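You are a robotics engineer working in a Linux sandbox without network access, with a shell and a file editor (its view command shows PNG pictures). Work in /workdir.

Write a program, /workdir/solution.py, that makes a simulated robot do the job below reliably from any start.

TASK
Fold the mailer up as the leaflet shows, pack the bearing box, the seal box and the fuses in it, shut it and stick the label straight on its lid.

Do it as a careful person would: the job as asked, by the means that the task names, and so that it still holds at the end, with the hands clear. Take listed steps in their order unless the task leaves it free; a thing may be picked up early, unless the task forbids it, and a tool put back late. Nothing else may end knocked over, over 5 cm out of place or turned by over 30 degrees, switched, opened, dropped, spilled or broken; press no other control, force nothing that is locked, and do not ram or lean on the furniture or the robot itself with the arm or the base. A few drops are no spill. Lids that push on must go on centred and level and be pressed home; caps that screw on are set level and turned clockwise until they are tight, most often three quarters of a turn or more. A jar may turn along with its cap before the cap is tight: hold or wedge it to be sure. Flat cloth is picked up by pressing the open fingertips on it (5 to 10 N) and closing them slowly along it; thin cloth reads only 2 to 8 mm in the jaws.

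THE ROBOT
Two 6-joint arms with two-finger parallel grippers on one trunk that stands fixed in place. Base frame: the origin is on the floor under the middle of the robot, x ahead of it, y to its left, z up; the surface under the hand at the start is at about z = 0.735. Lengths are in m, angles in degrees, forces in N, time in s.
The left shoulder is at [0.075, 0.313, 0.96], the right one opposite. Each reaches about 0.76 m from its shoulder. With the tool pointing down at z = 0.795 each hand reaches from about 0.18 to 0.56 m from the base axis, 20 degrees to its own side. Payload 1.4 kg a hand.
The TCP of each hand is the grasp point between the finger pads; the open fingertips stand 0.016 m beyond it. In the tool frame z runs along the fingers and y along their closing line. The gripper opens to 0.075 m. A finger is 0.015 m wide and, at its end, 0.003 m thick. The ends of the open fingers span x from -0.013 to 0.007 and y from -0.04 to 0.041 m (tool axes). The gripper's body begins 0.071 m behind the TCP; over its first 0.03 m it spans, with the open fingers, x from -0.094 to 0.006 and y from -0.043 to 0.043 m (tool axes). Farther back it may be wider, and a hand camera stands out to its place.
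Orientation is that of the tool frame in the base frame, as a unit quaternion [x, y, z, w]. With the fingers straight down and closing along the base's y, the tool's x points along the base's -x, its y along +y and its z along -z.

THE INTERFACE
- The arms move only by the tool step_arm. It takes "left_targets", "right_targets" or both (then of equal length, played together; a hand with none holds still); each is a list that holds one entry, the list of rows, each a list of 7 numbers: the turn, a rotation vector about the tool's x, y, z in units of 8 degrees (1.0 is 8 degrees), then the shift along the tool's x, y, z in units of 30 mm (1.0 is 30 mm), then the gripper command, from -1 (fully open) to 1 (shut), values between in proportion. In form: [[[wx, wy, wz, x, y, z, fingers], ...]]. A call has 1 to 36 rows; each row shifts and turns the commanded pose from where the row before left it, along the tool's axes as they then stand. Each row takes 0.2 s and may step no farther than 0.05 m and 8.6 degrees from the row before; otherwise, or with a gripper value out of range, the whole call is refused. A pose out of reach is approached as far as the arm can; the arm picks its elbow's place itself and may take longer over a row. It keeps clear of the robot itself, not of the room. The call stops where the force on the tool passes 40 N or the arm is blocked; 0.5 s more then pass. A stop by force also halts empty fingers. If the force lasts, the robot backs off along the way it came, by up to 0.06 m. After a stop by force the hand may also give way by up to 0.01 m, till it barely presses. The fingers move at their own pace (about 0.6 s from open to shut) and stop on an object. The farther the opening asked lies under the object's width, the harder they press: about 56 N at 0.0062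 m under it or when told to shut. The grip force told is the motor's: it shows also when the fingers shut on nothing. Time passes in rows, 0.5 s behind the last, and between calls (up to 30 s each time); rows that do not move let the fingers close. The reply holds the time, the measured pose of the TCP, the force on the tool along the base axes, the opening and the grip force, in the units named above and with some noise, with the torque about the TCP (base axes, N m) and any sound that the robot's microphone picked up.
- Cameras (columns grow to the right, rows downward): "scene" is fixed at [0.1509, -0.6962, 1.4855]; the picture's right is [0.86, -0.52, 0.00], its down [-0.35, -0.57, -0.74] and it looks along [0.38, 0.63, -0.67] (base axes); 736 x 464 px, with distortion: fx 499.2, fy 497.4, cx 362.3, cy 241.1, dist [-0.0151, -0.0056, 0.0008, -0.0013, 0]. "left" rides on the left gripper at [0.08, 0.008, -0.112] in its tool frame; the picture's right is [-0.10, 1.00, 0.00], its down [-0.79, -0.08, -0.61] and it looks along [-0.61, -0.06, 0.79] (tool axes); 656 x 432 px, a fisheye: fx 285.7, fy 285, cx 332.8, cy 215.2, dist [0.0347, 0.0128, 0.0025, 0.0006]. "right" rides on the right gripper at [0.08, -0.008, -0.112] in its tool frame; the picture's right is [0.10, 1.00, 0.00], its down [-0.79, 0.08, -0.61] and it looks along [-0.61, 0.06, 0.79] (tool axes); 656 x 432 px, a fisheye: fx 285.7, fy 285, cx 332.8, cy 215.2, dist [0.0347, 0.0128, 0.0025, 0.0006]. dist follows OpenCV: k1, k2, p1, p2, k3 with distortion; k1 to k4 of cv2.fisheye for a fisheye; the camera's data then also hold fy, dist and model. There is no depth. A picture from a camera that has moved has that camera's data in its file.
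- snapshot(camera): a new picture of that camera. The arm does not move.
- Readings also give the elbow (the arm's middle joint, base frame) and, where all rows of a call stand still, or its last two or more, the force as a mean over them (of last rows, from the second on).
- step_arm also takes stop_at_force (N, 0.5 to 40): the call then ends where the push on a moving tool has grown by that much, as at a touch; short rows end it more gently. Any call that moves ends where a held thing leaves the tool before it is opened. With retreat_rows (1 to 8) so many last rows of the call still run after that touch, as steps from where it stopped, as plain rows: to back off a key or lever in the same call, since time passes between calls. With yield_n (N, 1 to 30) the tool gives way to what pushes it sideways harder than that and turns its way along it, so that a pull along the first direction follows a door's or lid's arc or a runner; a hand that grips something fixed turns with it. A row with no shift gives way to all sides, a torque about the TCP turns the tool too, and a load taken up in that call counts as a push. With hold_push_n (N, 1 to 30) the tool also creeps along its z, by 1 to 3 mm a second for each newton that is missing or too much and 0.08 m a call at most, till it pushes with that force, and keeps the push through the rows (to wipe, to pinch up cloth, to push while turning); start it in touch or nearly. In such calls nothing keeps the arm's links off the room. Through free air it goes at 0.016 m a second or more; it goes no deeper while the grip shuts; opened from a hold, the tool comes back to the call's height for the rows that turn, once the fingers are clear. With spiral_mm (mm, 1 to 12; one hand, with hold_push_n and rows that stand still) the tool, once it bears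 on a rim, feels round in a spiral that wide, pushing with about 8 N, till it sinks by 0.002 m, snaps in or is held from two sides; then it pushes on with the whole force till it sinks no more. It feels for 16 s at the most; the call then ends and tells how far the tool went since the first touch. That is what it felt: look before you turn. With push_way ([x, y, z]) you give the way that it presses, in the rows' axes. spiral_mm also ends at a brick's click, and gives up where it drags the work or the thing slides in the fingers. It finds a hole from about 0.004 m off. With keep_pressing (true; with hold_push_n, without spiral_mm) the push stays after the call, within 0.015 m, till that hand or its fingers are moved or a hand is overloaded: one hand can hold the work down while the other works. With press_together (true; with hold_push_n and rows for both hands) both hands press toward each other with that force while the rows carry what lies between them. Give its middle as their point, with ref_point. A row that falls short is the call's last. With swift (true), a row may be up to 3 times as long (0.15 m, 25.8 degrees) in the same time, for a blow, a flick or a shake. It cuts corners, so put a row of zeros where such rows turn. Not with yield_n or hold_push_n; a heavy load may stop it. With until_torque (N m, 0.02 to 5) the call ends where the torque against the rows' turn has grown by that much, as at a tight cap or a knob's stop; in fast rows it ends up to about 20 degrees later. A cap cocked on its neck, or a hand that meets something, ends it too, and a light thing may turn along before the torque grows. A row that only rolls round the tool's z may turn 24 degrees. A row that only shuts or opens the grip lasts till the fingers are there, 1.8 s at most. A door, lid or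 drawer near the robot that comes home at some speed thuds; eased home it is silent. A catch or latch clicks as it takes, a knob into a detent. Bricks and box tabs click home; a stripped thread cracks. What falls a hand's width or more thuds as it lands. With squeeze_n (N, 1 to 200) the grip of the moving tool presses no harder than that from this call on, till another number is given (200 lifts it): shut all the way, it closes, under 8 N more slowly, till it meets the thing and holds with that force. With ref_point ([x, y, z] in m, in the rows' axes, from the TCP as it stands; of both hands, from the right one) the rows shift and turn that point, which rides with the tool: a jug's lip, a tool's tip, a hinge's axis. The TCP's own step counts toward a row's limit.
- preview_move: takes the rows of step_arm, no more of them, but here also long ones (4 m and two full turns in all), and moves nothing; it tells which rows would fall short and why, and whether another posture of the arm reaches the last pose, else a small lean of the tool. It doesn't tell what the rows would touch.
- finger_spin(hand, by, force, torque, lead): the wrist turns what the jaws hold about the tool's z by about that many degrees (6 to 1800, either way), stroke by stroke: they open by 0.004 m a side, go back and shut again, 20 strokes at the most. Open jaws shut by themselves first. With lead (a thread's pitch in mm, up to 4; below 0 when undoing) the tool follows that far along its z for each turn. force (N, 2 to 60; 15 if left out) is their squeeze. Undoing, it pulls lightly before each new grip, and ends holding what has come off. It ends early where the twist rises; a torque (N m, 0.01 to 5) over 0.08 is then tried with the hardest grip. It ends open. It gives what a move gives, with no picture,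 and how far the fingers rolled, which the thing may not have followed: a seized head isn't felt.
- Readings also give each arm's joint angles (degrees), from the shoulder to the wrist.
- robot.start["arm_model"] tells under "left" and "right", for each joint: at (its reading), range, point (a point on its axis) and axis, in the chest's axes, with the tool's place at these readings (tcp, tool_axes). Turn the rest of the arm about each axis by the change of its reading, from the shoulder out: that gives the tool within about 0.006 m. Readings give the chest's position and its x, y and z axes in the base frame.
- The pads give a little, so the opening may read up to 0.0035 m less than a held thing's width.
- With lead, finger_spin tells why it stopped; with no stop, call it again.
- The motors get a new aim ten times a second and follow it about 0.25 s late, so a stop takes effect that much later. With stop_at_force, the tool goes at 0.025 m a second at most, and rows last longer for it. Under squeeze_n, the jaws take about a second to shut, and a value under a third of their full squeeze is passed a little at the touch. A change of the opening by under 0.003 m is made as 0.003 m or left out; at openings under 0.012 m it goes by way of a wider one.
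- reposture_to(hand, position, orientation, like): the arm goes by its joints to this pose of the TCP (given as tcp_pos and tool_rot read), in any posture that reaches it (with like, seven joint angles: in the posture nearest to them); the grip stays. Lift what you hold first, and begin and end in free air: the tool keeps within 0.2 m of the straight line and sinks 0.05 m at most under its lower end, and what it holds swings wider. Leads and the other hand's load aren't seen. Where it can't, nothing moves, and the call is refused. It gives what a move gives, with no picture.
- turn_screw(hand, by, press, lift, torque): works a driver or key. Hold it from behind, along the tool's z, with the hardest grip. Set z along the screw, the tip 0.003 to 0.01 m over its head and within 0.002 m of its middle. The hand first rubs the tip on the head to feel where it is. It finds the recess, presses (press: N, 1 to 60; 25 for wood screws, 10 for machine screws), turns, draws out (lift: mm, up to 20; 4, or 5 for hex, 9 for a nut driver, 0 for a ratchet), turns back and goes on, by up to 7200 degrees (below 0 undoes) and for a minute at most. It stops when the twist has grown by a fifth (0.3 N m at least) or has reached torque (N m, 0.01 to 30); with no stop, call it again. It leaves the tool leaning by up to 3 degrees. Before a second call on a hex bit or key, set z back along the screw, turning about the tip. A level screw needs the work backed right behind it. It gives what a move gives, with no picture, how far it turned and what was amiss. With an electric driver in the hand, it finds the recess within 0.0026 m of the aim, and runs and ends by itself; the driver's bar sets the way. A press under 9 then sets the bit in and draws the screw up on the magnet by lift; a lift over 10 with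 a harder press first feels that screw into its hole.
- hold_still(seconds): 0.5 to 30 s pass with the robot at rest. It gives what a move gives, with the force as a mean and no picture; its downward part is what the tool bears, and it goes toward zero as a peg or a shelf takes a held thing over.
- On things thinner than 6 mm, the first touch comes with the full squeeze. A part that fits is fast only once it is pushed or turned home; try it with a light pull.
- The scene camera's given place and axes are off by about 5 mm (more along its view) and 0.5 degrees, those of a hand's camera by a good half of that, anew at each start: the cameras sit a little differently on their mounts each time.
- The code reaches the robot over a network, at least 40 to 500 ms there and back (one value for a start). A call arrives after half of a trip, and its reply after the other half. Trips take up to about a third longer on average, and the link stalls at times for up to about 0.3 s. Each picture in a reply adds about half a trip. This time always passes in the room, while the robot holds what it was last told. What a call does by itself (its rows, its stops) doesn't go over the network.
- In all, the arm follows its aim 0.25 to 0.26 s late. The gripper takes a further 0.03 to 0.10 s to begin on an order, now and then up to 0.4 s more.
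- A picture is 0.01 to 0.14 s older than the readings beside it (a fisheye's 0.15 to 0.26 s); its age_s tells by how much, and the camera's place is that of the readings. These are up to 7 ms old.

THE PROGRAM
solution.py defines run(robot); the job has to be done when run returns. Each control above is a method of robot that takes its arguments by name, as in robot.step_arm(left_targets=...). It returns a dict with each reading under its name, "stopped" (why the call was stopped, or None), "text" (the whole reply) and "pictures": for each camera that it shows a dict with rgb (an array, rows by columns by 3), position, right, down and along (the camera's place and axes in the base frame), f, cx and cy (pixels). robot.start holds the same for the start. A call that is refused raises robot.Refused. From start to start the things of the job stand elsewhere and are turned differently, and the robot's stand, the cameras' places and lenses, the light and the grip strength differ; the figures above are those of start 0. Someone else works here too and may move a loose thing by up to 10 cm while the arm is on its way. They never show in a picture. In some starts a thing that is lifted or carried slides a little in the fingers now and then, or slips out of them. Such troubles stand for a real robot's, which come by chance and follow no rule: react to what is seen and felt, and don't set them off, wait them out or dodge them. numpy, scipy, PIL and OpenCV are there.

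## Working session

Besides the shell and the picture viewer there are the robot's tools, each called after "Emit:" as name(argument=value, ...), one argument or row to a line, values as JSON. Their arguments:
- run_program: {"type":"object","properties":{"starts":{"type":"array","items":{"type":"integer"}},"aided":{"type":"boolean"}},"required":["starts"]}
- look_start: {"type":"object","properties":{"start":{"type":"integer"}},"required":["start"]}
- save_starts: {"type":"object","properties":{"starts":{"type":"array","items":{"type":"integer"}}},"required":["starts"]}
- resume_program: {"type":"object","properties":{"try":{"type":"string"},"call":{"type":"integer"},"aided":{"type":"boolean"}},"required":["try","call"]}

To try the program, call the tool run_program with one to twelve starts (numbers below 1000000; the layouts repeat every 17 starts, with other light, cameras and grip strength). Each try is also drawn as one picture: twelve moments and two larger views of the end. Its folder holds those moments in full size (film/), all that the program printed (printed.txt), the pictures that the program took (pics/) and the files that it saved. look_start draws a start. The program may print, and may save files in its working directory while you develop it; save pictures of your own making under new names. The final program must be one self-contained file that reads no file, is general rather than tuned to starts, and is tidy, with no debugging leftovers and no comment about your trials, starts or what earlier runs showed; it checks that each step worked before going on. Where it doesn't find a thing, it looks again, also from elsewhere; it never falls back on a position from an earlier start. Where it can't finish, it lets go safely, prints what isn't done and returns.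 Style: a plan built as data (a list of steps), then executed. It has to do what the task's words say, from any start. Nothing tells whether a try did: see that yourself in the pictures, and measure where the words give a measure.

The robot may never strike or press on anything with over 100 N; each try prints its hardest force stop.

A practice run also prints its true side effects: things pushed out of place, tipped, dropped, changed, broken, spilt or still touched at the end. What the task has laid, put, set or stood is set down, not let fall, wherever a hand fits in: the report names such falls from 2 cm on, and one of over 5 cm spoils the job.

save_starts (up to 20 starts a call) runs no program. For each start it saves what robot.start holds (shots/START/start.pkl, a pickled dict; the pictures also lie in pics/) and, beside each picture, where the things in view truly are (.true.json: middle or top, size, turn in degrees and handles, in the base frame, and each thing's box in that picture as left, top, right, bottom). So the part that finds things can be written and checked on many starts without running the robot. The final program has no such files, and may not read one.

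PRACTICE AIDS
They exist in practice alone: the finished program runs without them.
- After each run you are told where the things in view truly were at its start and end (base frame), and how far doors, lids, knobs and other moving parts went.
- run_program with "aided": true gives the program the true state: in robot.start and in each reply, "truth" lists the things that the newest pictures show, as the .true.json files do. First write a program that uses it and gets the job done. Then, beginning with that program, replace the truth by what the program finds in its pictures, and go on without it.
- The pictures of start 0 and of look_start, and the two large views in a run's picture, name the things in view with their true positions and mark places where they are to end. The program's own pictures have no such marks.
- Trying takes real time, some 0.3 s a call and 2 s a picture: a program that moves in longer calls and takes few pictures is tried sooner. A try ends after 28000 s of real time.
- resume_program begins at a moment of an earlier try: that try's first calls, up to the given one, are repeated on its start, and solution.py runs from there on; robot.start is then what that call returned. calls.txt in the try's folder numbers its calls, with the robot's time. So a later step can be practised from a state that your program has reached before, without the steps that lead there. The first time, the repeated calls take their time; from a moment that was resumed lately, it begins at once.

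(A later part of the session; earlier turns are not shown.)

```bash
cd /workdir && ls && wc -l src/*.py dev/*.py
```

```text
dev
mk.sh
pics
runs
shots
solution.py
src
start0
tmp
   108 src/a_geom.py
    95 src/b_arm.py
   116 src/c_mailer.py
   112 src/d_room.py
   167 src/e_motion.py
    64 src/f_bench.py
   263 src/g_camera.py
   241 src/h_sight.py
    43 dev/cal1.py
    37 dev/cal2.py
    41 dev/cal3.py
    11 dev/chk.py
    32 dev/dry.py
    27 dev/e1.py
     5 dev/e10.py
     7 dev/e11.py
     6 dev/e12.py
     3 dev/e13.py
     5 dev/e14.py
     6 dev/e15.py
     5 dev/e16.py
     4 dev/e17.py
     4 dev/e18.py
    18 dev/e19.py
    25 dev/e2.py
    17 dev/e20.py
    22 dev/e3.py
    19 dev/e4.py
    24 dev/e5.py
    14 dev/e6.py
    13 dev/e7.py
    18 dev/e8.py
    27 dev/e9.py
    17 dev/env.py
    55 dev/fit0.py
    12 dev/fit1.py
    12 dev/kp.py
    80 dev/lab.py
    59 dev/lab2.py
    96 dev/lib0.py
    13 dev/mont.py
    12 dev/ov.py
   186 dev/prim.py
    11 dev/t.py
    13 dev/top.py
    20 dev/top2.py
    41 dev/util.py
    11 dev/zoom.py
  2237 total
```

```bash
cd /workdir && cat src/a_geom.py src/b_arm.py src/c_mailer.py
```

```text
import re
from collections import namedtuple
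from dataclasses import dataclass, field, replace
from functools import cached_property, lru_cache

import cv2
import numpy as np
from scipy.ndimage import gaussian_filter1d
from scipy.optimize import least_squares
from scipy.spatial.distance import cdist
from scipy.spatial.transform import Rotation

HANDS = ("left", "right")
SIDE = {"left": 1, "right": -1}
OTHER = {"left": "right", "right": "left"}


# ---------------------------------------------------------------- geometry

def unit(v):
    v = np.asarray(v, float)
    return v / np.linalg.norm(v, axis=-1, keepdims=True)


def rot(vector):
    return cv2.Rodrigues(np.asarray(vector, float))[0]


def rotvec(R):
    return Rotation.from_matrix(R).as_rotvec() if R[0, 0] + R[1, 1] + R[2, 2] < 0 else _small_rotvec(R)


def _small_rotvec(R):
    v = 0.5 * np.array([R[2, 1] - R[1, 2], R[0, 2] - R[2, 0], R[1, 0] - R[0, 1]])
    s = np.sqrt(v @ v)
    return v if s < 1e-9 else v * np.arctan2(s, 0.5 * (R[0, 0] + R[1, 1] + R[2, 2] - 1)) / s


def rot_x(degrees):
    return rot([np.radians(degrees), 0, 0])


def rot_y(degrees):
    return rot([0, np.radians(degrees), 0])


def rot_z(degrees):
    return rot([0, 0, np.radians(degrees)])


def sind(degrees):
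    return np.sin(np.radians(degrees))


def cosd(degrees):
    return np.cos(np.radians(degrees))


def pose(R=np.eye(3), p=(0, 0, 0)):
    T = np.eye(4)
    T[:3, :3], T[:3, 3] = R, p
    return T


def shift(x, y, z):
    return pose(p=(x, y, z))


def nudge(six):
    """A pose from a rotation vector and a shift."""
    return pose(rot(six[:3]), six[3:])


def six_of(T):
    return np.concatenate([rotvec(T[:3, :3]), T[:3, 3]])


def inverse(T):
    return pose(T[:3, :3].T, -T[:3, :3].T @ T[:3, 3])


def heading(T):
    return np.degrees(np.arctan2(T[1, 0], T[0, 0]))


def carry(T, points):
    return np.asarray(points, float) @ T[:3, :3].T + T[:3, 3]


def between(A, B, t):
    return pose(A[:3, :3] @ rot(t * rotvec(A[:3, :3].T @ B[:3, :3])), A[:3, 3] + t * (B[:3, 3] - A[:3, 3]))


def apart(A, B):
    """Distance and angle in degrees between two poses."""
    return np.linalg.norm(A[:3, 3] - B[:3, 3]), np.degrees(np.linalg.norm(rotvec(A[:3, :3].T @ B[:3, :3])))


def axes(z, x):
    """The orientation with this z axis and its x axis nearest to the given one."""
    z = unit(z)
    x = unit(x - z * np.dot(x, z))
    return np.column_stack([x, np.cross(z, x), z])


UP = np.array([0, 0, 1.0])
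DOWN = np.diag([-1.0, 1.0, -1.0])


# ---------------------------------------------------------------- the arms

JOINTS = [0, 1, 3, 4, 5, 6]
TIP = shift(0, 0, 16)
FULL_OPENING = 75.0
LINK_MASSES = np.array([1.4, 1.0, 0.47, 0.4, 0.75])
JOINT_FLEX = np.radians([0, 0.04, 0.0, 0.29, 0.26, 0])
JOINT_PLAY = np.radians([0, 0, 0, 0.09, 0.07, 0])
JOINT_BACKLASH = np.radians([0.13, 0.02, 0, 0.01, 0.02, 0.02])
JOINT_LAG = np.radians([0.14, 0.35, 0.2, 0.32, 0.27, 0.22])
JOINT_STIFFNESS = 1000 * np.array([80, 80, 80, 10.5, 10, 10])
LOAD_FLEX = np.radians([0.035, 0.035, 0.035, 0.28, 0.28, 0.28]) / 1000
STRAIGHT_ELBOW = np.radians(18)
READY_POSTURE = np.radians([25, 35, 80, 55, 90, 0])
# The errors of an arm: joint offsets, then turn and shift of its camera, then of its base.
ERROR_MEAN = np.r_[np.zeros(12), np.radians([0, -0.9, 0]), 0, 0, 0]
ERROR_SPREAD = np.r_[np.radians([0.6, 0.5, 0.5, 4, 3, 4]), [0.005] * 3, [2.2] * 3,
                     np.radians([0.3, 0.4, 0.1]), 14, 8, 6]


def cross(a, b):
    return a[..., [1, 2, 0]] * b[..., [2, 0, 1]] - a[..., [2, 0, 1]] * b[..., [1, 2, 0]]


class Arm:
    """Kinematics of one arm, as its motors read it and as it truly stands."""

    def __init__(self, start, name):
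        model = start["arm_model"][name]
        chest = pose(np.array(start["chest axes"]).T, 1000 * np.array(start["chest position"]))
        self.name = name
        self.at = np.radians(model["at"])[JOINTS]
        self.limits = np.radians(model["range"])[JOINTS]
        self.limits[2, 0] = max(self.limits[2, 0], STRAIGHT_ELBOW)
        self.points = carry(chest, 1000 * np.array(model["point"])[JOINTS])
        self.axes = unit(np.array(model["axis"])[JOINTS] @ chest[:3, :3].T)
        tool = chest @ pose(np.array(model["tool_axes"]).T, 1000 * np.array(model["tcp"]))
        self.tool = pose(Rotation.from_matrix(tool[:3, :3]).as_matrix(), tool[:3, 3]) @ TIP
        self.errors = ERROR_MEAN.copy()
        self.load = np.zeros((0, 4))

    def chain(self, q):
        """The fingertip pose, the joint axes and points on them at these joint angles."""
        R, t = np.eye(3), np.zeros(3)
        joint_axes, points = np.empty((6, 3)), np.empty((6, 3))
        for i in range(6):
            joint_axes[i], points[i] = R @ self.axes[i], R @ self.points[i] + t
            R = R @ rot(self.axes[i] * (q[i] - self.at[i]))
            t = points[i] - R @ self.points[i]
        return pose(R, t) @ self.tool, joint_axes, points

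    def sag(self, q):
        T, joint_axes, p = self.chain(q)
        centres = np.array([(p[1] + p[2]) / 2, (p[2] + p[3]) / 2, (p[3] + p[4]) / 2, p[5], carry(T, [-44, 0, -101])])
        moments = np.array([LINK_MASSES[max(j - 1, 0):] @ (centres[max(j - 1, 0):] - p[j]) for j in range(6)])
        torque = 0.00981 * (joint_axes[:, 1] * moments[:, 0] - joint_axes[:, 0] * moments[:, 1])
        return JOINT_FLEX * torque + JOINT_PLAY * np.tanh(torque / 0.05)

    def base(self, errors):
        foot = pose(p=self.points[0])
        return foot @ nudge(errors[12:]) @ inverse(foot)

    def true_pose(self, q):
        return self.base(self.errors) @ self.chain(q + self.errors[:6] + self.sag(q))[0]

    def leeway(self, q):
        """Degrees left to the nearest joint stop."""
        return np.degrees(np.minimum(q - self.limits[:, 0], self.limits[:, 1] - q).min())

    def _solve(self, T, q, low, high, rounds):
        for _ in range(rounds):
            F, joint_axes, points = self.chain(q)
            miss = np.concatenate([T[:3, 3] - F[:3, 3], 200 * rotvec(T[:3, :3] @ F[:3, :3].T)])
            if miss @ miss < 1e-4:
                break
            J = np.hstack([cross(joint_axes, F[:3, 3] - points), 200 * joint_axes]).T
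            step = np.linalg.solve(J.T @ J + 30 * np.eye(6), J.T @ miss)
            q = np.clip(q + step * min(1, 0.4 / np.abs(step).max()), low, high)
        return q, np.sqrt(miss @ miss)

    def read_angles(self, T, q):
        """The joint angles at which the motors read this fingertip pose."""
        return self._solve(T, q, -np.pi, np.pi, 8)[0]

    def angles_for(self, T, q, margin=2.5, rounds=25):
        """Joint readings near q that truly put the fingertips at T, and by how much they miss."""
        goal = inverse(self.base(self.errors)) @ T
        low, high = self.limits[:, 0] + np.radians(margin), self.limits[:, 1] - np.radians(margin)
        for _ in range(2):
            extra = self.errors[:6] + self.sag(q)
            q, miss = self._solve(goal, q + extra, low + extra, high + extra, rounds)
            q = q - extra
        return q, miss


# ---------------------------------------------------------------- the mailer
# Its frame lies on the table under the middle of the base: u runs to the lid, v to the left.

CARD = 3.0
Panel = namedtuple("Panel", "parent hinge outward corners")


def both_sides(half):
    return half + [(u, -v) for u, v in reversed(half)]


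def cut_blank():
    panels = {
        "base": Panel(None, (0, 0), (1, 0), both_sides([(56.5, 93.3), (-56.5, 93.3)])),
        "front wall": Panel("base", (-56.5, 0), (-1, 0), both_sides([(-56.5, 89.85), (-114.7, 89.85)])),
        "back wall": Panel("base", (56.5, 0), (1, 0), both_sides([(114.4, 89.85), (56.5, 89.85)])),
        "lid": Panel("back wall", (114.4, 0), (1, 0), both_sides([(224.2, 82.1), (114.4, 82.1)])),
        "tuck flap": Panel("lid", (224.2, 0), (1, 0), both_sides(
            [(277.5, 56), (274.5, 67), (266.5, 74.7), (255.5, 77.6), (224.2, 77.6)])),
    }
    ear = [(113, 89.85), (111.5, 116.7), (98.2, 142.6), (64, 142.6), (60, 139), (60, 89.85)]
    wing = [(218.4, 82.1), (203.2, 131.6), (164.5, 131.6), (141.3, 117.2), (129.2, 106.3), (121.1, 95.3), (117, 82.1)]
    for side, sign in SIDE.items():
        for name, parent, corners in (
                ("front ear", "front wall", [(-u, v) for u, v in reversed(ear)]),
                ("back ear", "back wall", ear),
                ("lid wing", "lid", wing),
                ("outer wall", "base", [(58, 93.3), (58, 151.35), (-58, 151.35), (-58, 93.3)]),
                ("wall top", side + " outer wall", [(54.5, 151.35), (54.5, 158.1), (-54.5, 158.1), (-54.5, 151.35)]),
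                ("inner wall", side + " wall top", [(54.3, 158.1), (51, 215.2), (-51, 215.2), (-54.3, 158.1)])):
            mirrored = [(u, sign * v) for u, v in corners][::sign]
            panels[f"{side} {name}"] = Panel(parent, (0, mirrored[0][1]), (0, sign), mirrored)
    return panels


PANELS = cut_blank()
CREASES = [name for name in PANELS if name != "base"]


def crease_line(name):
    """A point of a crease and the axis round which it folds up, in the flat blank."""
    panel = PANELS[name]
    return np.array([*panel.hinge, CARD / 2]), np.array([panel.outward[1], -panel.outward[0], 0.0])


def hangs_on(name, crease):
    return name is not None and (name == crease or hangs_on(PANELS[name].parent, crease))


HANGS_ON = np.array([[hangs_on(name, crease) for crease in CREASES] for name in PANELS])


@dataclass(eq=False)
class Thing:
    """Something that can slide and turn on its support. The doubts tell how well its turn and its place are known."""
    frame: np.ndarray
    doubts: np.ndarray = field(default_factory=lambda: np.array([20.0, 50, 50]), kw_only=True)

    def placed(self, frame):
        return replace(self, frame=frame)

    def changed(self, by):
        return self.placed(shift(by[1], by[2], 0) @ self.frame @ pose(rot_z(by[0])))

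    def edge_motion(self, edges):
        turning = np.radians(cross(edges.points - self.frame[:3, 3], edges.normals)[:, 2])
        return np.column_stack([turning, edges.normals[:, :2]])

    def is_straight(self, points):
        return True


@dataclass(eq=False)
class Mailer(Thing):
    """Where the mailer stands and how far each crease is folded, in degrees."""
    folds: dict = field(default_factory=lambda: dict.fromkeys(CREASES, 0.0))
    doubts: np.ndarray = field(default_factory=lambda: np.r_[20.0, 50, 50, [4] * len(CREASES)], kw_only=True)
    bloom = 0.15

    def folded(self, folds):
        return replace(self, folds={**self.folds, **folds})

    def doubting(self, creases, degrees):
        return replace(self, doubts=np.r_[self.doubts[:3], np.where(np.isin(CREASES, list(creases)), degrees, self.doubts[3:])])

    @cached_property
    def panels(self):
        """For each panel, the pose that takes its points from the flat blank to the room."""
        poses = {"base": self.frame}
        for name in CREASES:
            point, axis = crease_line(name)
            R = rot(axis * np.radians(self.folds[name]))
            poses[name] = poses[PANELS[name].parent] @ pose(R, point - R @ point)
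        return poses

    def solids(self):
        return {name: Solid(T, PANELS[name].corners, CARD) for name, T in self.panels.items()}

    def changed(self, by):
        return super().changed(by).folded({name: self.folds[name] + more for name, more in zip(CREASES, by[3:])})

    def edge_motion(self, edges):
        folding = [cross(edges.points - carry(self.panels[name], point), edges.normals) @ self.panels[name][:3, :3] @ axis
                   for name, (point, axis) in zip(CREASES, map(crease_line, CREASES))]
        return np.hstack([super().edge_motion(edges), np.radians(folding).T * HANGS_ON[edges.owners]])

    def is_straight(self, points):
        """The lock tabs and the thumb notch break the edges that they lie on."""
        u, v = points[:, 0], np.abs(points[:, 1])
        return ~((v > 215) & (np.abs(np.abs(u) - 30) < 13) | (u < -114) & (v < 12))

    def paint(self, picture):
        return brown(picture)
```

```bash
cd /workdir && cat src/d_room.py src/e_motion.py src/f_bench.py
```

```text
# ---------------------------------------------------------------- keeping clear of things

Solid = namedtuple("Solid", "pose corners height")


def block(T, length, width, height):
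    """A box that stands on the origin of T."""
    return Solid(T, both_sides([(length / 2, width / 2), (-length / 2, width / 2)]), height)


def finger_balls():
    balls = []
    for back, flare, radius in ((2, 5, 1.5), (8, 11, 2.2), (15, 18, 3), (23, 26, 4), (32, 36, 5.3),
                                (42, 50, 7), (53, 80, 9), (66, 104, 11)):
        for x in np.linspace(6 - radius, radius - flare, int(np.ceil((6 + flare) / (5 + 1.5 * radius)))):
            balls.append((x, radius, -back, radius))
    return np.array(balls)


FINGER_BALLS = finger_balls()
PALM_BALLS = np.array(
    [(x, y, -89, 11) for x in np.linspace(-88, -4, 5) for y in np.linspace(-34, 34, 4)]
    + [(-44, 0, -back, 31) for back in (118, 140, 165)]
    + [(x, 0, -131, 11) for x in (0, 20, 40, 60)] + [(85, 0, -133, 22), (-80, 0, -120, 17)])


def hand_balls(T, opening, *load):
    """Balls (centre, radius) that fill a hand whose fingertips are at T."""
    finger = FINGER_BALLS + [0, opening / 2, 0, 0]
    balls = np.vstack([finger, finger * [1, -1, 1, 1], PALM_BALLS, *load])
    return np.column_stack([carry(T, balls[:, :3]), balls[:, 3]])


def arm_balls(arm, q, opening):
    T, joint_axes, (_, shoulder, elbow, wrist, knuckle, _) = arm.chain(q + arm.errors[:6])
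    forearm = elbow + rot(joint_axes[2] * np.radians(-35)) @ unit(wrist - elbow) * 80
    links = np.array([(*(shoulder + t * (elbow - shoulder)), 48) for t in (0.25, 0.5, 0.75, 1)]
                     + [(*(forearm + t * (wrist - forearm)), 40) for t in (0, 0.25, 0.5, 0.75, 1)]
                     + [(*knuckle, 40), (*(knuckle + 37 * SIDE[arm.name] * joint_axes[4]), 39),
                        (*carry(T, [-44, 0, -195]), 36)])
    base = arm.base(arm.errors)
    links[:, :3] = carry(base, links[:, :3])
    return np.vstack([hand_balls(base @ T, opening, arm.load), links])


def ball_gap(a, b):
    return (cdist(a[:, :3], b[:, :3]) - a[:, 3:] - b[:, 3]).min()


class Obstacles:
    def __init__(self, solids):
        self.names = list(solids)
        self.planes = np.zeros((len(solids), 12, 4))
        for planes, (T, corners, height) in zip(self.planes, solids.values()):
            corners = np.array(corners, float)
            normals = unit((np.roll(corners, -1, 0) - corners)[:, ::-1] * [1, -1])
            sides = np.column_stack([normals, np.zeros(len(corners)), -(normals * corners).sum(1)])
            planes[:] = np.vstack([[0, 0, -1, 0], [0, 0, 1, -height], np.resize(sides, (10, 4))]) @ inverse(T)

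    def gaps(self, balls, axis=1):
        """How far the balls stay from each solid, or with axis 0 each ball from the solids."""
        beyond = self.planes[..., :3] @ balls[:, :3].T + self.planes[..., 3:]
        over, beside = beyond[:, :2].max(1), beyond[:, 2:].max(1)
        distance = np.hypot(over.clip(0), beside.clip(0)) + np.maximum(over, beside).clip(None, 0)
        return (distance - balls[:, 3]).min(axis)

    def hits(self, eye, rays):
        """For each ray from the eye, the first solid that it meets and how far off that is."""
        toward = self.planes[..., :3] @ rays.T + 1e-9
        depths = -(self.planes @ np.append(eye, 1))[..., None] / toward
        enter, leave = np.where(toward < 0, depths, 0).max(1), np.where(toward > 0, depths, np.inf).min(1)
        enter[leave <= enter.clip(0)] = np.inf
        return enter.argmin(0), enter.min(0)


def find_route(arm, begin, end, opening, obstacles, other_arm):
    """Postures that lead from begin to end, clear of the obstacles and the other arm; None if there are none."""
    def survey(q):
        balls = arm_balls(arm, q, opening)
        return balls[0, :3], np.append(obstacles.gaps(balls), ball_gap(balls, other_arm) - 15)

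    ends = [survey(begin), survey(end)]

    def clear(a, b):
        count = 2 + int(np.degrees(np.abs(b - a)) @ [8, 8, 7, 5, 4, 2] / 20)
        for t in sorted(np.arange(1, count + 1) / count, key=lambda t: t * 7.3 % 1):
            tip, gaps = survey(a + t * (b - a))
            needed = np.min([np.minimum(g - 2 + 0.2 * np.linalg.norm(tip - p), 22) for p, g in ends], axis=0)
            if (gaps < needed).any():
                return False
        return True

    def near(q, by):
        return arm.angles_for(shift(*by) @ arm.true_pose(q), q, rounds=6)[0]

    if clear(begin, end):
        return [end]
    chance = np.random.default_rng(0)
    exits, entries = [begin], [end]
    for turn in range(120):
        for origin, own, others in ((begin, exits, entries), (end, entries, exits)):
            by = [0, 0, 50 + 50 * turn] if turn < 3 else chance.normal([-30, 70 * SIDE[arm.name], 110], [70, 90, 60])
            via = near(origin if turn < 10 else origin + chance.random() * (others[0] - origin), by)
            if clear(origin, via):
                own.append(via)
                for other in others:
                    if clear(via, other):
                        middle = [via] if other is others[0] else [via, other]
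                        return (middle if own is exits else middle[::-1]) + [end]
    return None


# ---------------------------------------------------------------- moving the hands

NO_FORCE = np.zeros(3)


class Trouble(Exception):
    """A step did not go as it should."""


class Aim(namedtuple("Aim", "pose opening force pad", defaults=(NO_FORCE, 0))):
    """Where a hand is to be and how it is to push. The pad that pushes lies on side -1 or 1 of the tool's y."""

    @property
    def point(self):
        return carry(self.pose, [0, self.pad * self.opening / 2, 0])

    def moved(self, by):
        return self._replace(pose=shift(*by) @ self.pose)

    def drawn_back(self, by):
        return self._replace(pose=self.pose @ shift(0, 0, -by))

    def opened(self, opening):
        return self._replace(opening=opening)

    def pushing(self, force):
        return self._replace(force=np.array(force, float))

    def toward(self, goal, t):
        return Aim(between(self.pose, goal.pose, t), *(a + t * (b - a) for a, b in zip(self[1:], goal[1:])))


def aim_in(frame, R, point, opening, force=NO_FORCE, pad=0):
    return Aim(frame @ pose(R, point) @ shift(0, -pad * opening / 2, 0), opening, frame[:3, :3] @ force, pad)


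class Hands:
    """Moves the fingertips to true places. The joints are soft, so a push is made by aiming beyond the place."""

    def __init__(self, robot):
        self.robot = robot
        self.reply = robot.start
        self.arms = {hand: Arm(robot.start, hand) for hand in HANDS}
        self.command, self.angles, self.led, self.aims = {}, {}, {}, {}
        self.heading = {hand: np.zeros(6) for hand in HANDS}
        for hand in HANDS:
            self.take_readings(hand)

    def read_pose(self, hand):
        R = Rotation.from_quat(self.reply[hand + "_tool_rot"]).as_matrix()
        return pose(R, 1000 * np.array(self.reply[hand + "_tcp_pos"])) @ TIP

    def read_angles(self, hand):
        return self.arms[hand].read_angles(self.read_pose(hand), np.radians(self.reply[hand + "_joint angles"])[JOINTS])

    def opening(self, hand):
        return 1000 * self.reply[hand + "_grip_width"]

    def take_readings(self, hand):
        self.command[hand], self.angles[hand] = self.read_pose(hand), self.read_angles(hand)
        opening = self.aims[hand].opening if hand in self.aims else self.opening(hand)
        self.aims[hand] = Aim(self.arms[hand].true_pose(self.angles[hand]), opening)

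    def torque(self, hand):
        q = self.read_angles(hand)
        return JOINT_STIFFNESS * (self.arms[hand].read_angles(self.command[hand], q) - q - JOINT_LAG * self.heading[hand])

    def link_angles(self, hand):
        return self.read_angles(hand) - self.give(hand, self.torque(hand))

    def state(self, hand):
        """Where the hand truly is and how it pushes."""
        q, aim, weight = self.link_angles(hand), self.aims[hand], 1 / (JOINT_STIFFNESS * JOINT_LAG)
        force = np.linalg.lstsq(self.levers(hand, q, aim) * weight[:, None], self.torque(hand) * weight, rcond=None)[0]
        return Aim(self.arms[hand].true_pose(q), self.opening(hand), force, aim.pad)

    def levers(self, hand, q, aim):
        T, joint_axes, points = self.arms[hand].chain(q)
        return cross(joint_axes, aim._replace(pose=T).point - points)

    def give(self, hand, torque):
        """How far the links stay behind their motors."""
        return LOAD_FLEX * torque + JOINT_BACKLASH * np.clip(self.heading[hand] + torque / 400, -1, 1)

    def lead(self, hand, q, aim):
        """The pose to command for this aim. A push is eased where the arm would count as blocked."""
        arm, torque = self.arms[hand], self.levers(hand, q, aim) @ aim.force
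        for share in 0.96 ** np.arange(40):
            self.led[hand] = (q + JOINT_LAG * self.heading[hand] + share * torque / JOINT_STIFFNESS
                              + self.give(hand, share * torque))
            command = arm.chain(self.led[hand])[0]
            distance, angle = apart(command, arm.chain(q)[0])
            if distance < min(24 + 4.9 * share * np.linalg.norm(aim.force), 135) and angle < 24:
                break
        return command

    def row(self, hand, q, aim):
        self.heading[hand] = np.clip(self.heading[hand] + (q - self.angles[hand]) / np.radians(0.1), -1, 1)
        command = self.lead(hand, q, aim)
        step = TIP @ inverse(self.command[hand]) @ command @ inverse(TIP)
        turn, slide = np.degrees(rotvec(step[:3, :3])), step[:3, 3]
        share = 1 / max(1, np.linalg.norm(turn) / 8.4, np.linalg.norm(slide) / 48)
        self.command[hand] = self.command[hand] @ inverse(TIP) @ nudge(share * np.r_[np.radians(turn), slide]) @ TIP
        self.angles[hand], self.aims[hand] = q, aim
        return np.r_[share * turn / 8, share * slide / 30, np.clip(1 - 2 * aim.opening / FULL_OPENING, -1, 1)].tolist()

    def play(self, tracks, **options):
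        """Runs lists of (joint angles, aim), one entry for each row. It goes on where card slips off the pads."""
        total, done = max(map(len, tracks.values())), 0
        while done < total:
            count, before = min(36, total - done), [dict(d) for d in (self.command, self.angles, self.aims)]
            rows = {hand + "_targets": [[self.row(hand, *track[min(done + i, len(track) - 1)]) for i in range(count)]]
                    for hand, track in tracks.items()}
            try:
                self.reply = self.robot.step_arm(**rows, **options)
            except self.robot.Refused as refusal:
                self.command, self.angles, self.aims = before
                raise Trouble(str(refusal)) from None
            stopped, kept = self.reply["stopped"], {hand: [(self.angles[hand], self.aims[hand])] for hand in HANDS}
            for hand in HANDS:
                if stopped or hand + " hand out of reach" in self.reply["text"]:
                    self.take_readings(hand)
            if stopped and "left the tool" in stopped:
                row = re.search(r"row (\d+)", stopped)
                count = int(row[1]) if row else count
                total, tracks = max(total, done + count + 3), {**kept, **tracks}
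            elif stopped or "out of reach" in self.reply["text"]:
                raise Trouble(stopped or "a place was out of reach")
            done += count

    def move(self, pace=10, squeeze=None, **ways):
        """Leads each hand straight through its aims, by about pace mm a row; two hands keep in step."""
        ways = {hand: way if isinstance(way, list) else [way] for hand, way in ways.items()}
        tracks = {hand: [(self.angles[hand], self.aims[hand])] for hand in ways}
        for leg in range(max(map(len, ways.values()))):
            ends = {hand: (tracks[hand][-1][1], way[min(leg, len(way) - 1)]) for hand, way in ways.items()}
            count = int(np.ceil(max(max(*np.divide(apart(a.pose, b.pose), (pace, min(pace, 6))), 0.5,
                                        np.linalg.norm(a.force - b.force) / 4, abs(a.opening - b.opening) / (1.5 * pace))
                                    for a, b in ends.values())))
            for hand, (begin, end) in ends.items():
                for i in range(1, count + 1):
                    aim = begin.toward(end, i / count)
                    q, miss = self.arms[hand].angles_for(aim.pose, tracks[hand][-1][0])
                    if miss > 8:
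                        raise Trouble(f"the {hand} hand cannot reach its aim")
                    tracks[hand].append((q, aim))
        self.play({hand: track[1:] for hand, track in tracks.items()}, **({"squeeze_n": squeeze} if squeeze else {}))

    def swing(self, **routes):
        """Leads each hand by its joints along a route: (list of joint angles, aim at its end)."""
        tracks = {}
        for hand, (postures, goal) in routes.items():
            arm, tracks[hand] = self.arms[hand], []
            for a, b in zip([self.angles[hand], *postures], postures):
                distance, angle = apart(arm.chain(a)[0], arm.chain(b)[0])
                count = int(np.ceil(max(distance / 36, angle / 7, np.degrees(np.abs(b - a).max()) / 7, 0.5)))
                shares = np.cumsum([0.5] + [1] * (count - 1) + [0.4, 0.1, 0])
                tracks[hand] += [(a + (b - a) * share / shares[-1], goal) for share in shares]
        self.play(tracks)

    def grip(self, hand, opening, squeeze=None):
        self.move(squeeze=squeeze, **{hand: [self.aims[hand]._replace(opening=opening)] * 3})

    def wait(self, seconds):
        self.reply = self.robot.hold_still(seconds=seconds)


# ---------------------------------------------------------------- the bench

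TABLE = 735.0
TABLE_MIDDLE = shift(400, -50, TABLE)
ROBOT_SOLIDS = {"table": block(shift(600, 0, TABLE - 50), 1200, 3000, 50),
                "platform": block(shift(0, 0, 845), 290, 820, 55),
                "column": block(shift(-40, 0, 890), 200, 260, 900)}
# Where things may be till they are found.
UNSEEN_SOLIDS = {"low things": block(shift(600, 0, TABLE), 1200, 3000, 85),
                 "tall things": block(shift(760, 0, TABLE), 400, 3000, 400)}


def tool(hand, yaw=0, out=0, back=0):
    """Fingers down and turned inward by yaw; the hand then leans out to its own side and back to the robot."""
    return rot_y(-back) @ rot_x(-SIDE[hand] * out) @ rot_z(-SIDE[hand] * yaw) @ DOWN


class Bench:
    """The hands and what is known of the things before them."""

    def __init__(self, robot):
        self.robot = robot
        self.hands = Hands(robot)
        self.scene_errors = np.zeros(6)
        self.chance = np.random.default_rng(0)
        self.mailer = Mailer(TABLE_MIDDLE)
        self.pieces = {}
        self.unseen = dict(UNSEEN_SOLIDS)
        self.table_edge = None
        self.pictures = []

    def solids(self, *but):
        solids = {**ROBOT_SOLIDS, **self.unseen}
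        for thing in (self.mailer, *self.pieces.values()):
            solids.update(thing.solids())
        return {name: solid for name, solid in solids.items() if name not in but}

    def balls(self, hand):
        return arm_balls(self.hands.arms[hand], self.hands.angles[hand], self.hands.aims[hand].opening)

    def posture(self, hand, T, margin=2.5):
        return self.hands.arms[hand].angles_for(T, READY_POSTURE * [-SIDE[hand], 1, 1, 1, 1, 1], margin)

    def go(self, hand, aim):
        """Takes a hand through free air to this aim."""
        hands = self.hands
        if max(*apart(aim.pose, hands.aims[hand].pose), abs(aim.opening - hands.aims[hand].opening)) < 0.5:
            return
        end, miss = self.posture(hand, aim.pose)
        opening = max(aim.opening, hands.aims[hand].opening)
        route = miss < 8 and find_route(hands.arms[hand], hands.angles[hand], end, opening,
                                        Obstacles(self.solids()), self.balls(OTHER[hand]))
        if not route:
            raise Trouble(f"the {hand} hand finds no way to its aim")
        hands.swing(**{hand: (route, aim)})

    def lead(self, hand, *aims, pace=5, squeeze=None):
        self.hands.move(pace, squeeze, **{hand: list(aims)})

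    def aim(self, R, point, opening=0, force=NO_FORCE, pad=0):
        return aim_in(self.mailer.frame, R, point, opening, force, pad)
```

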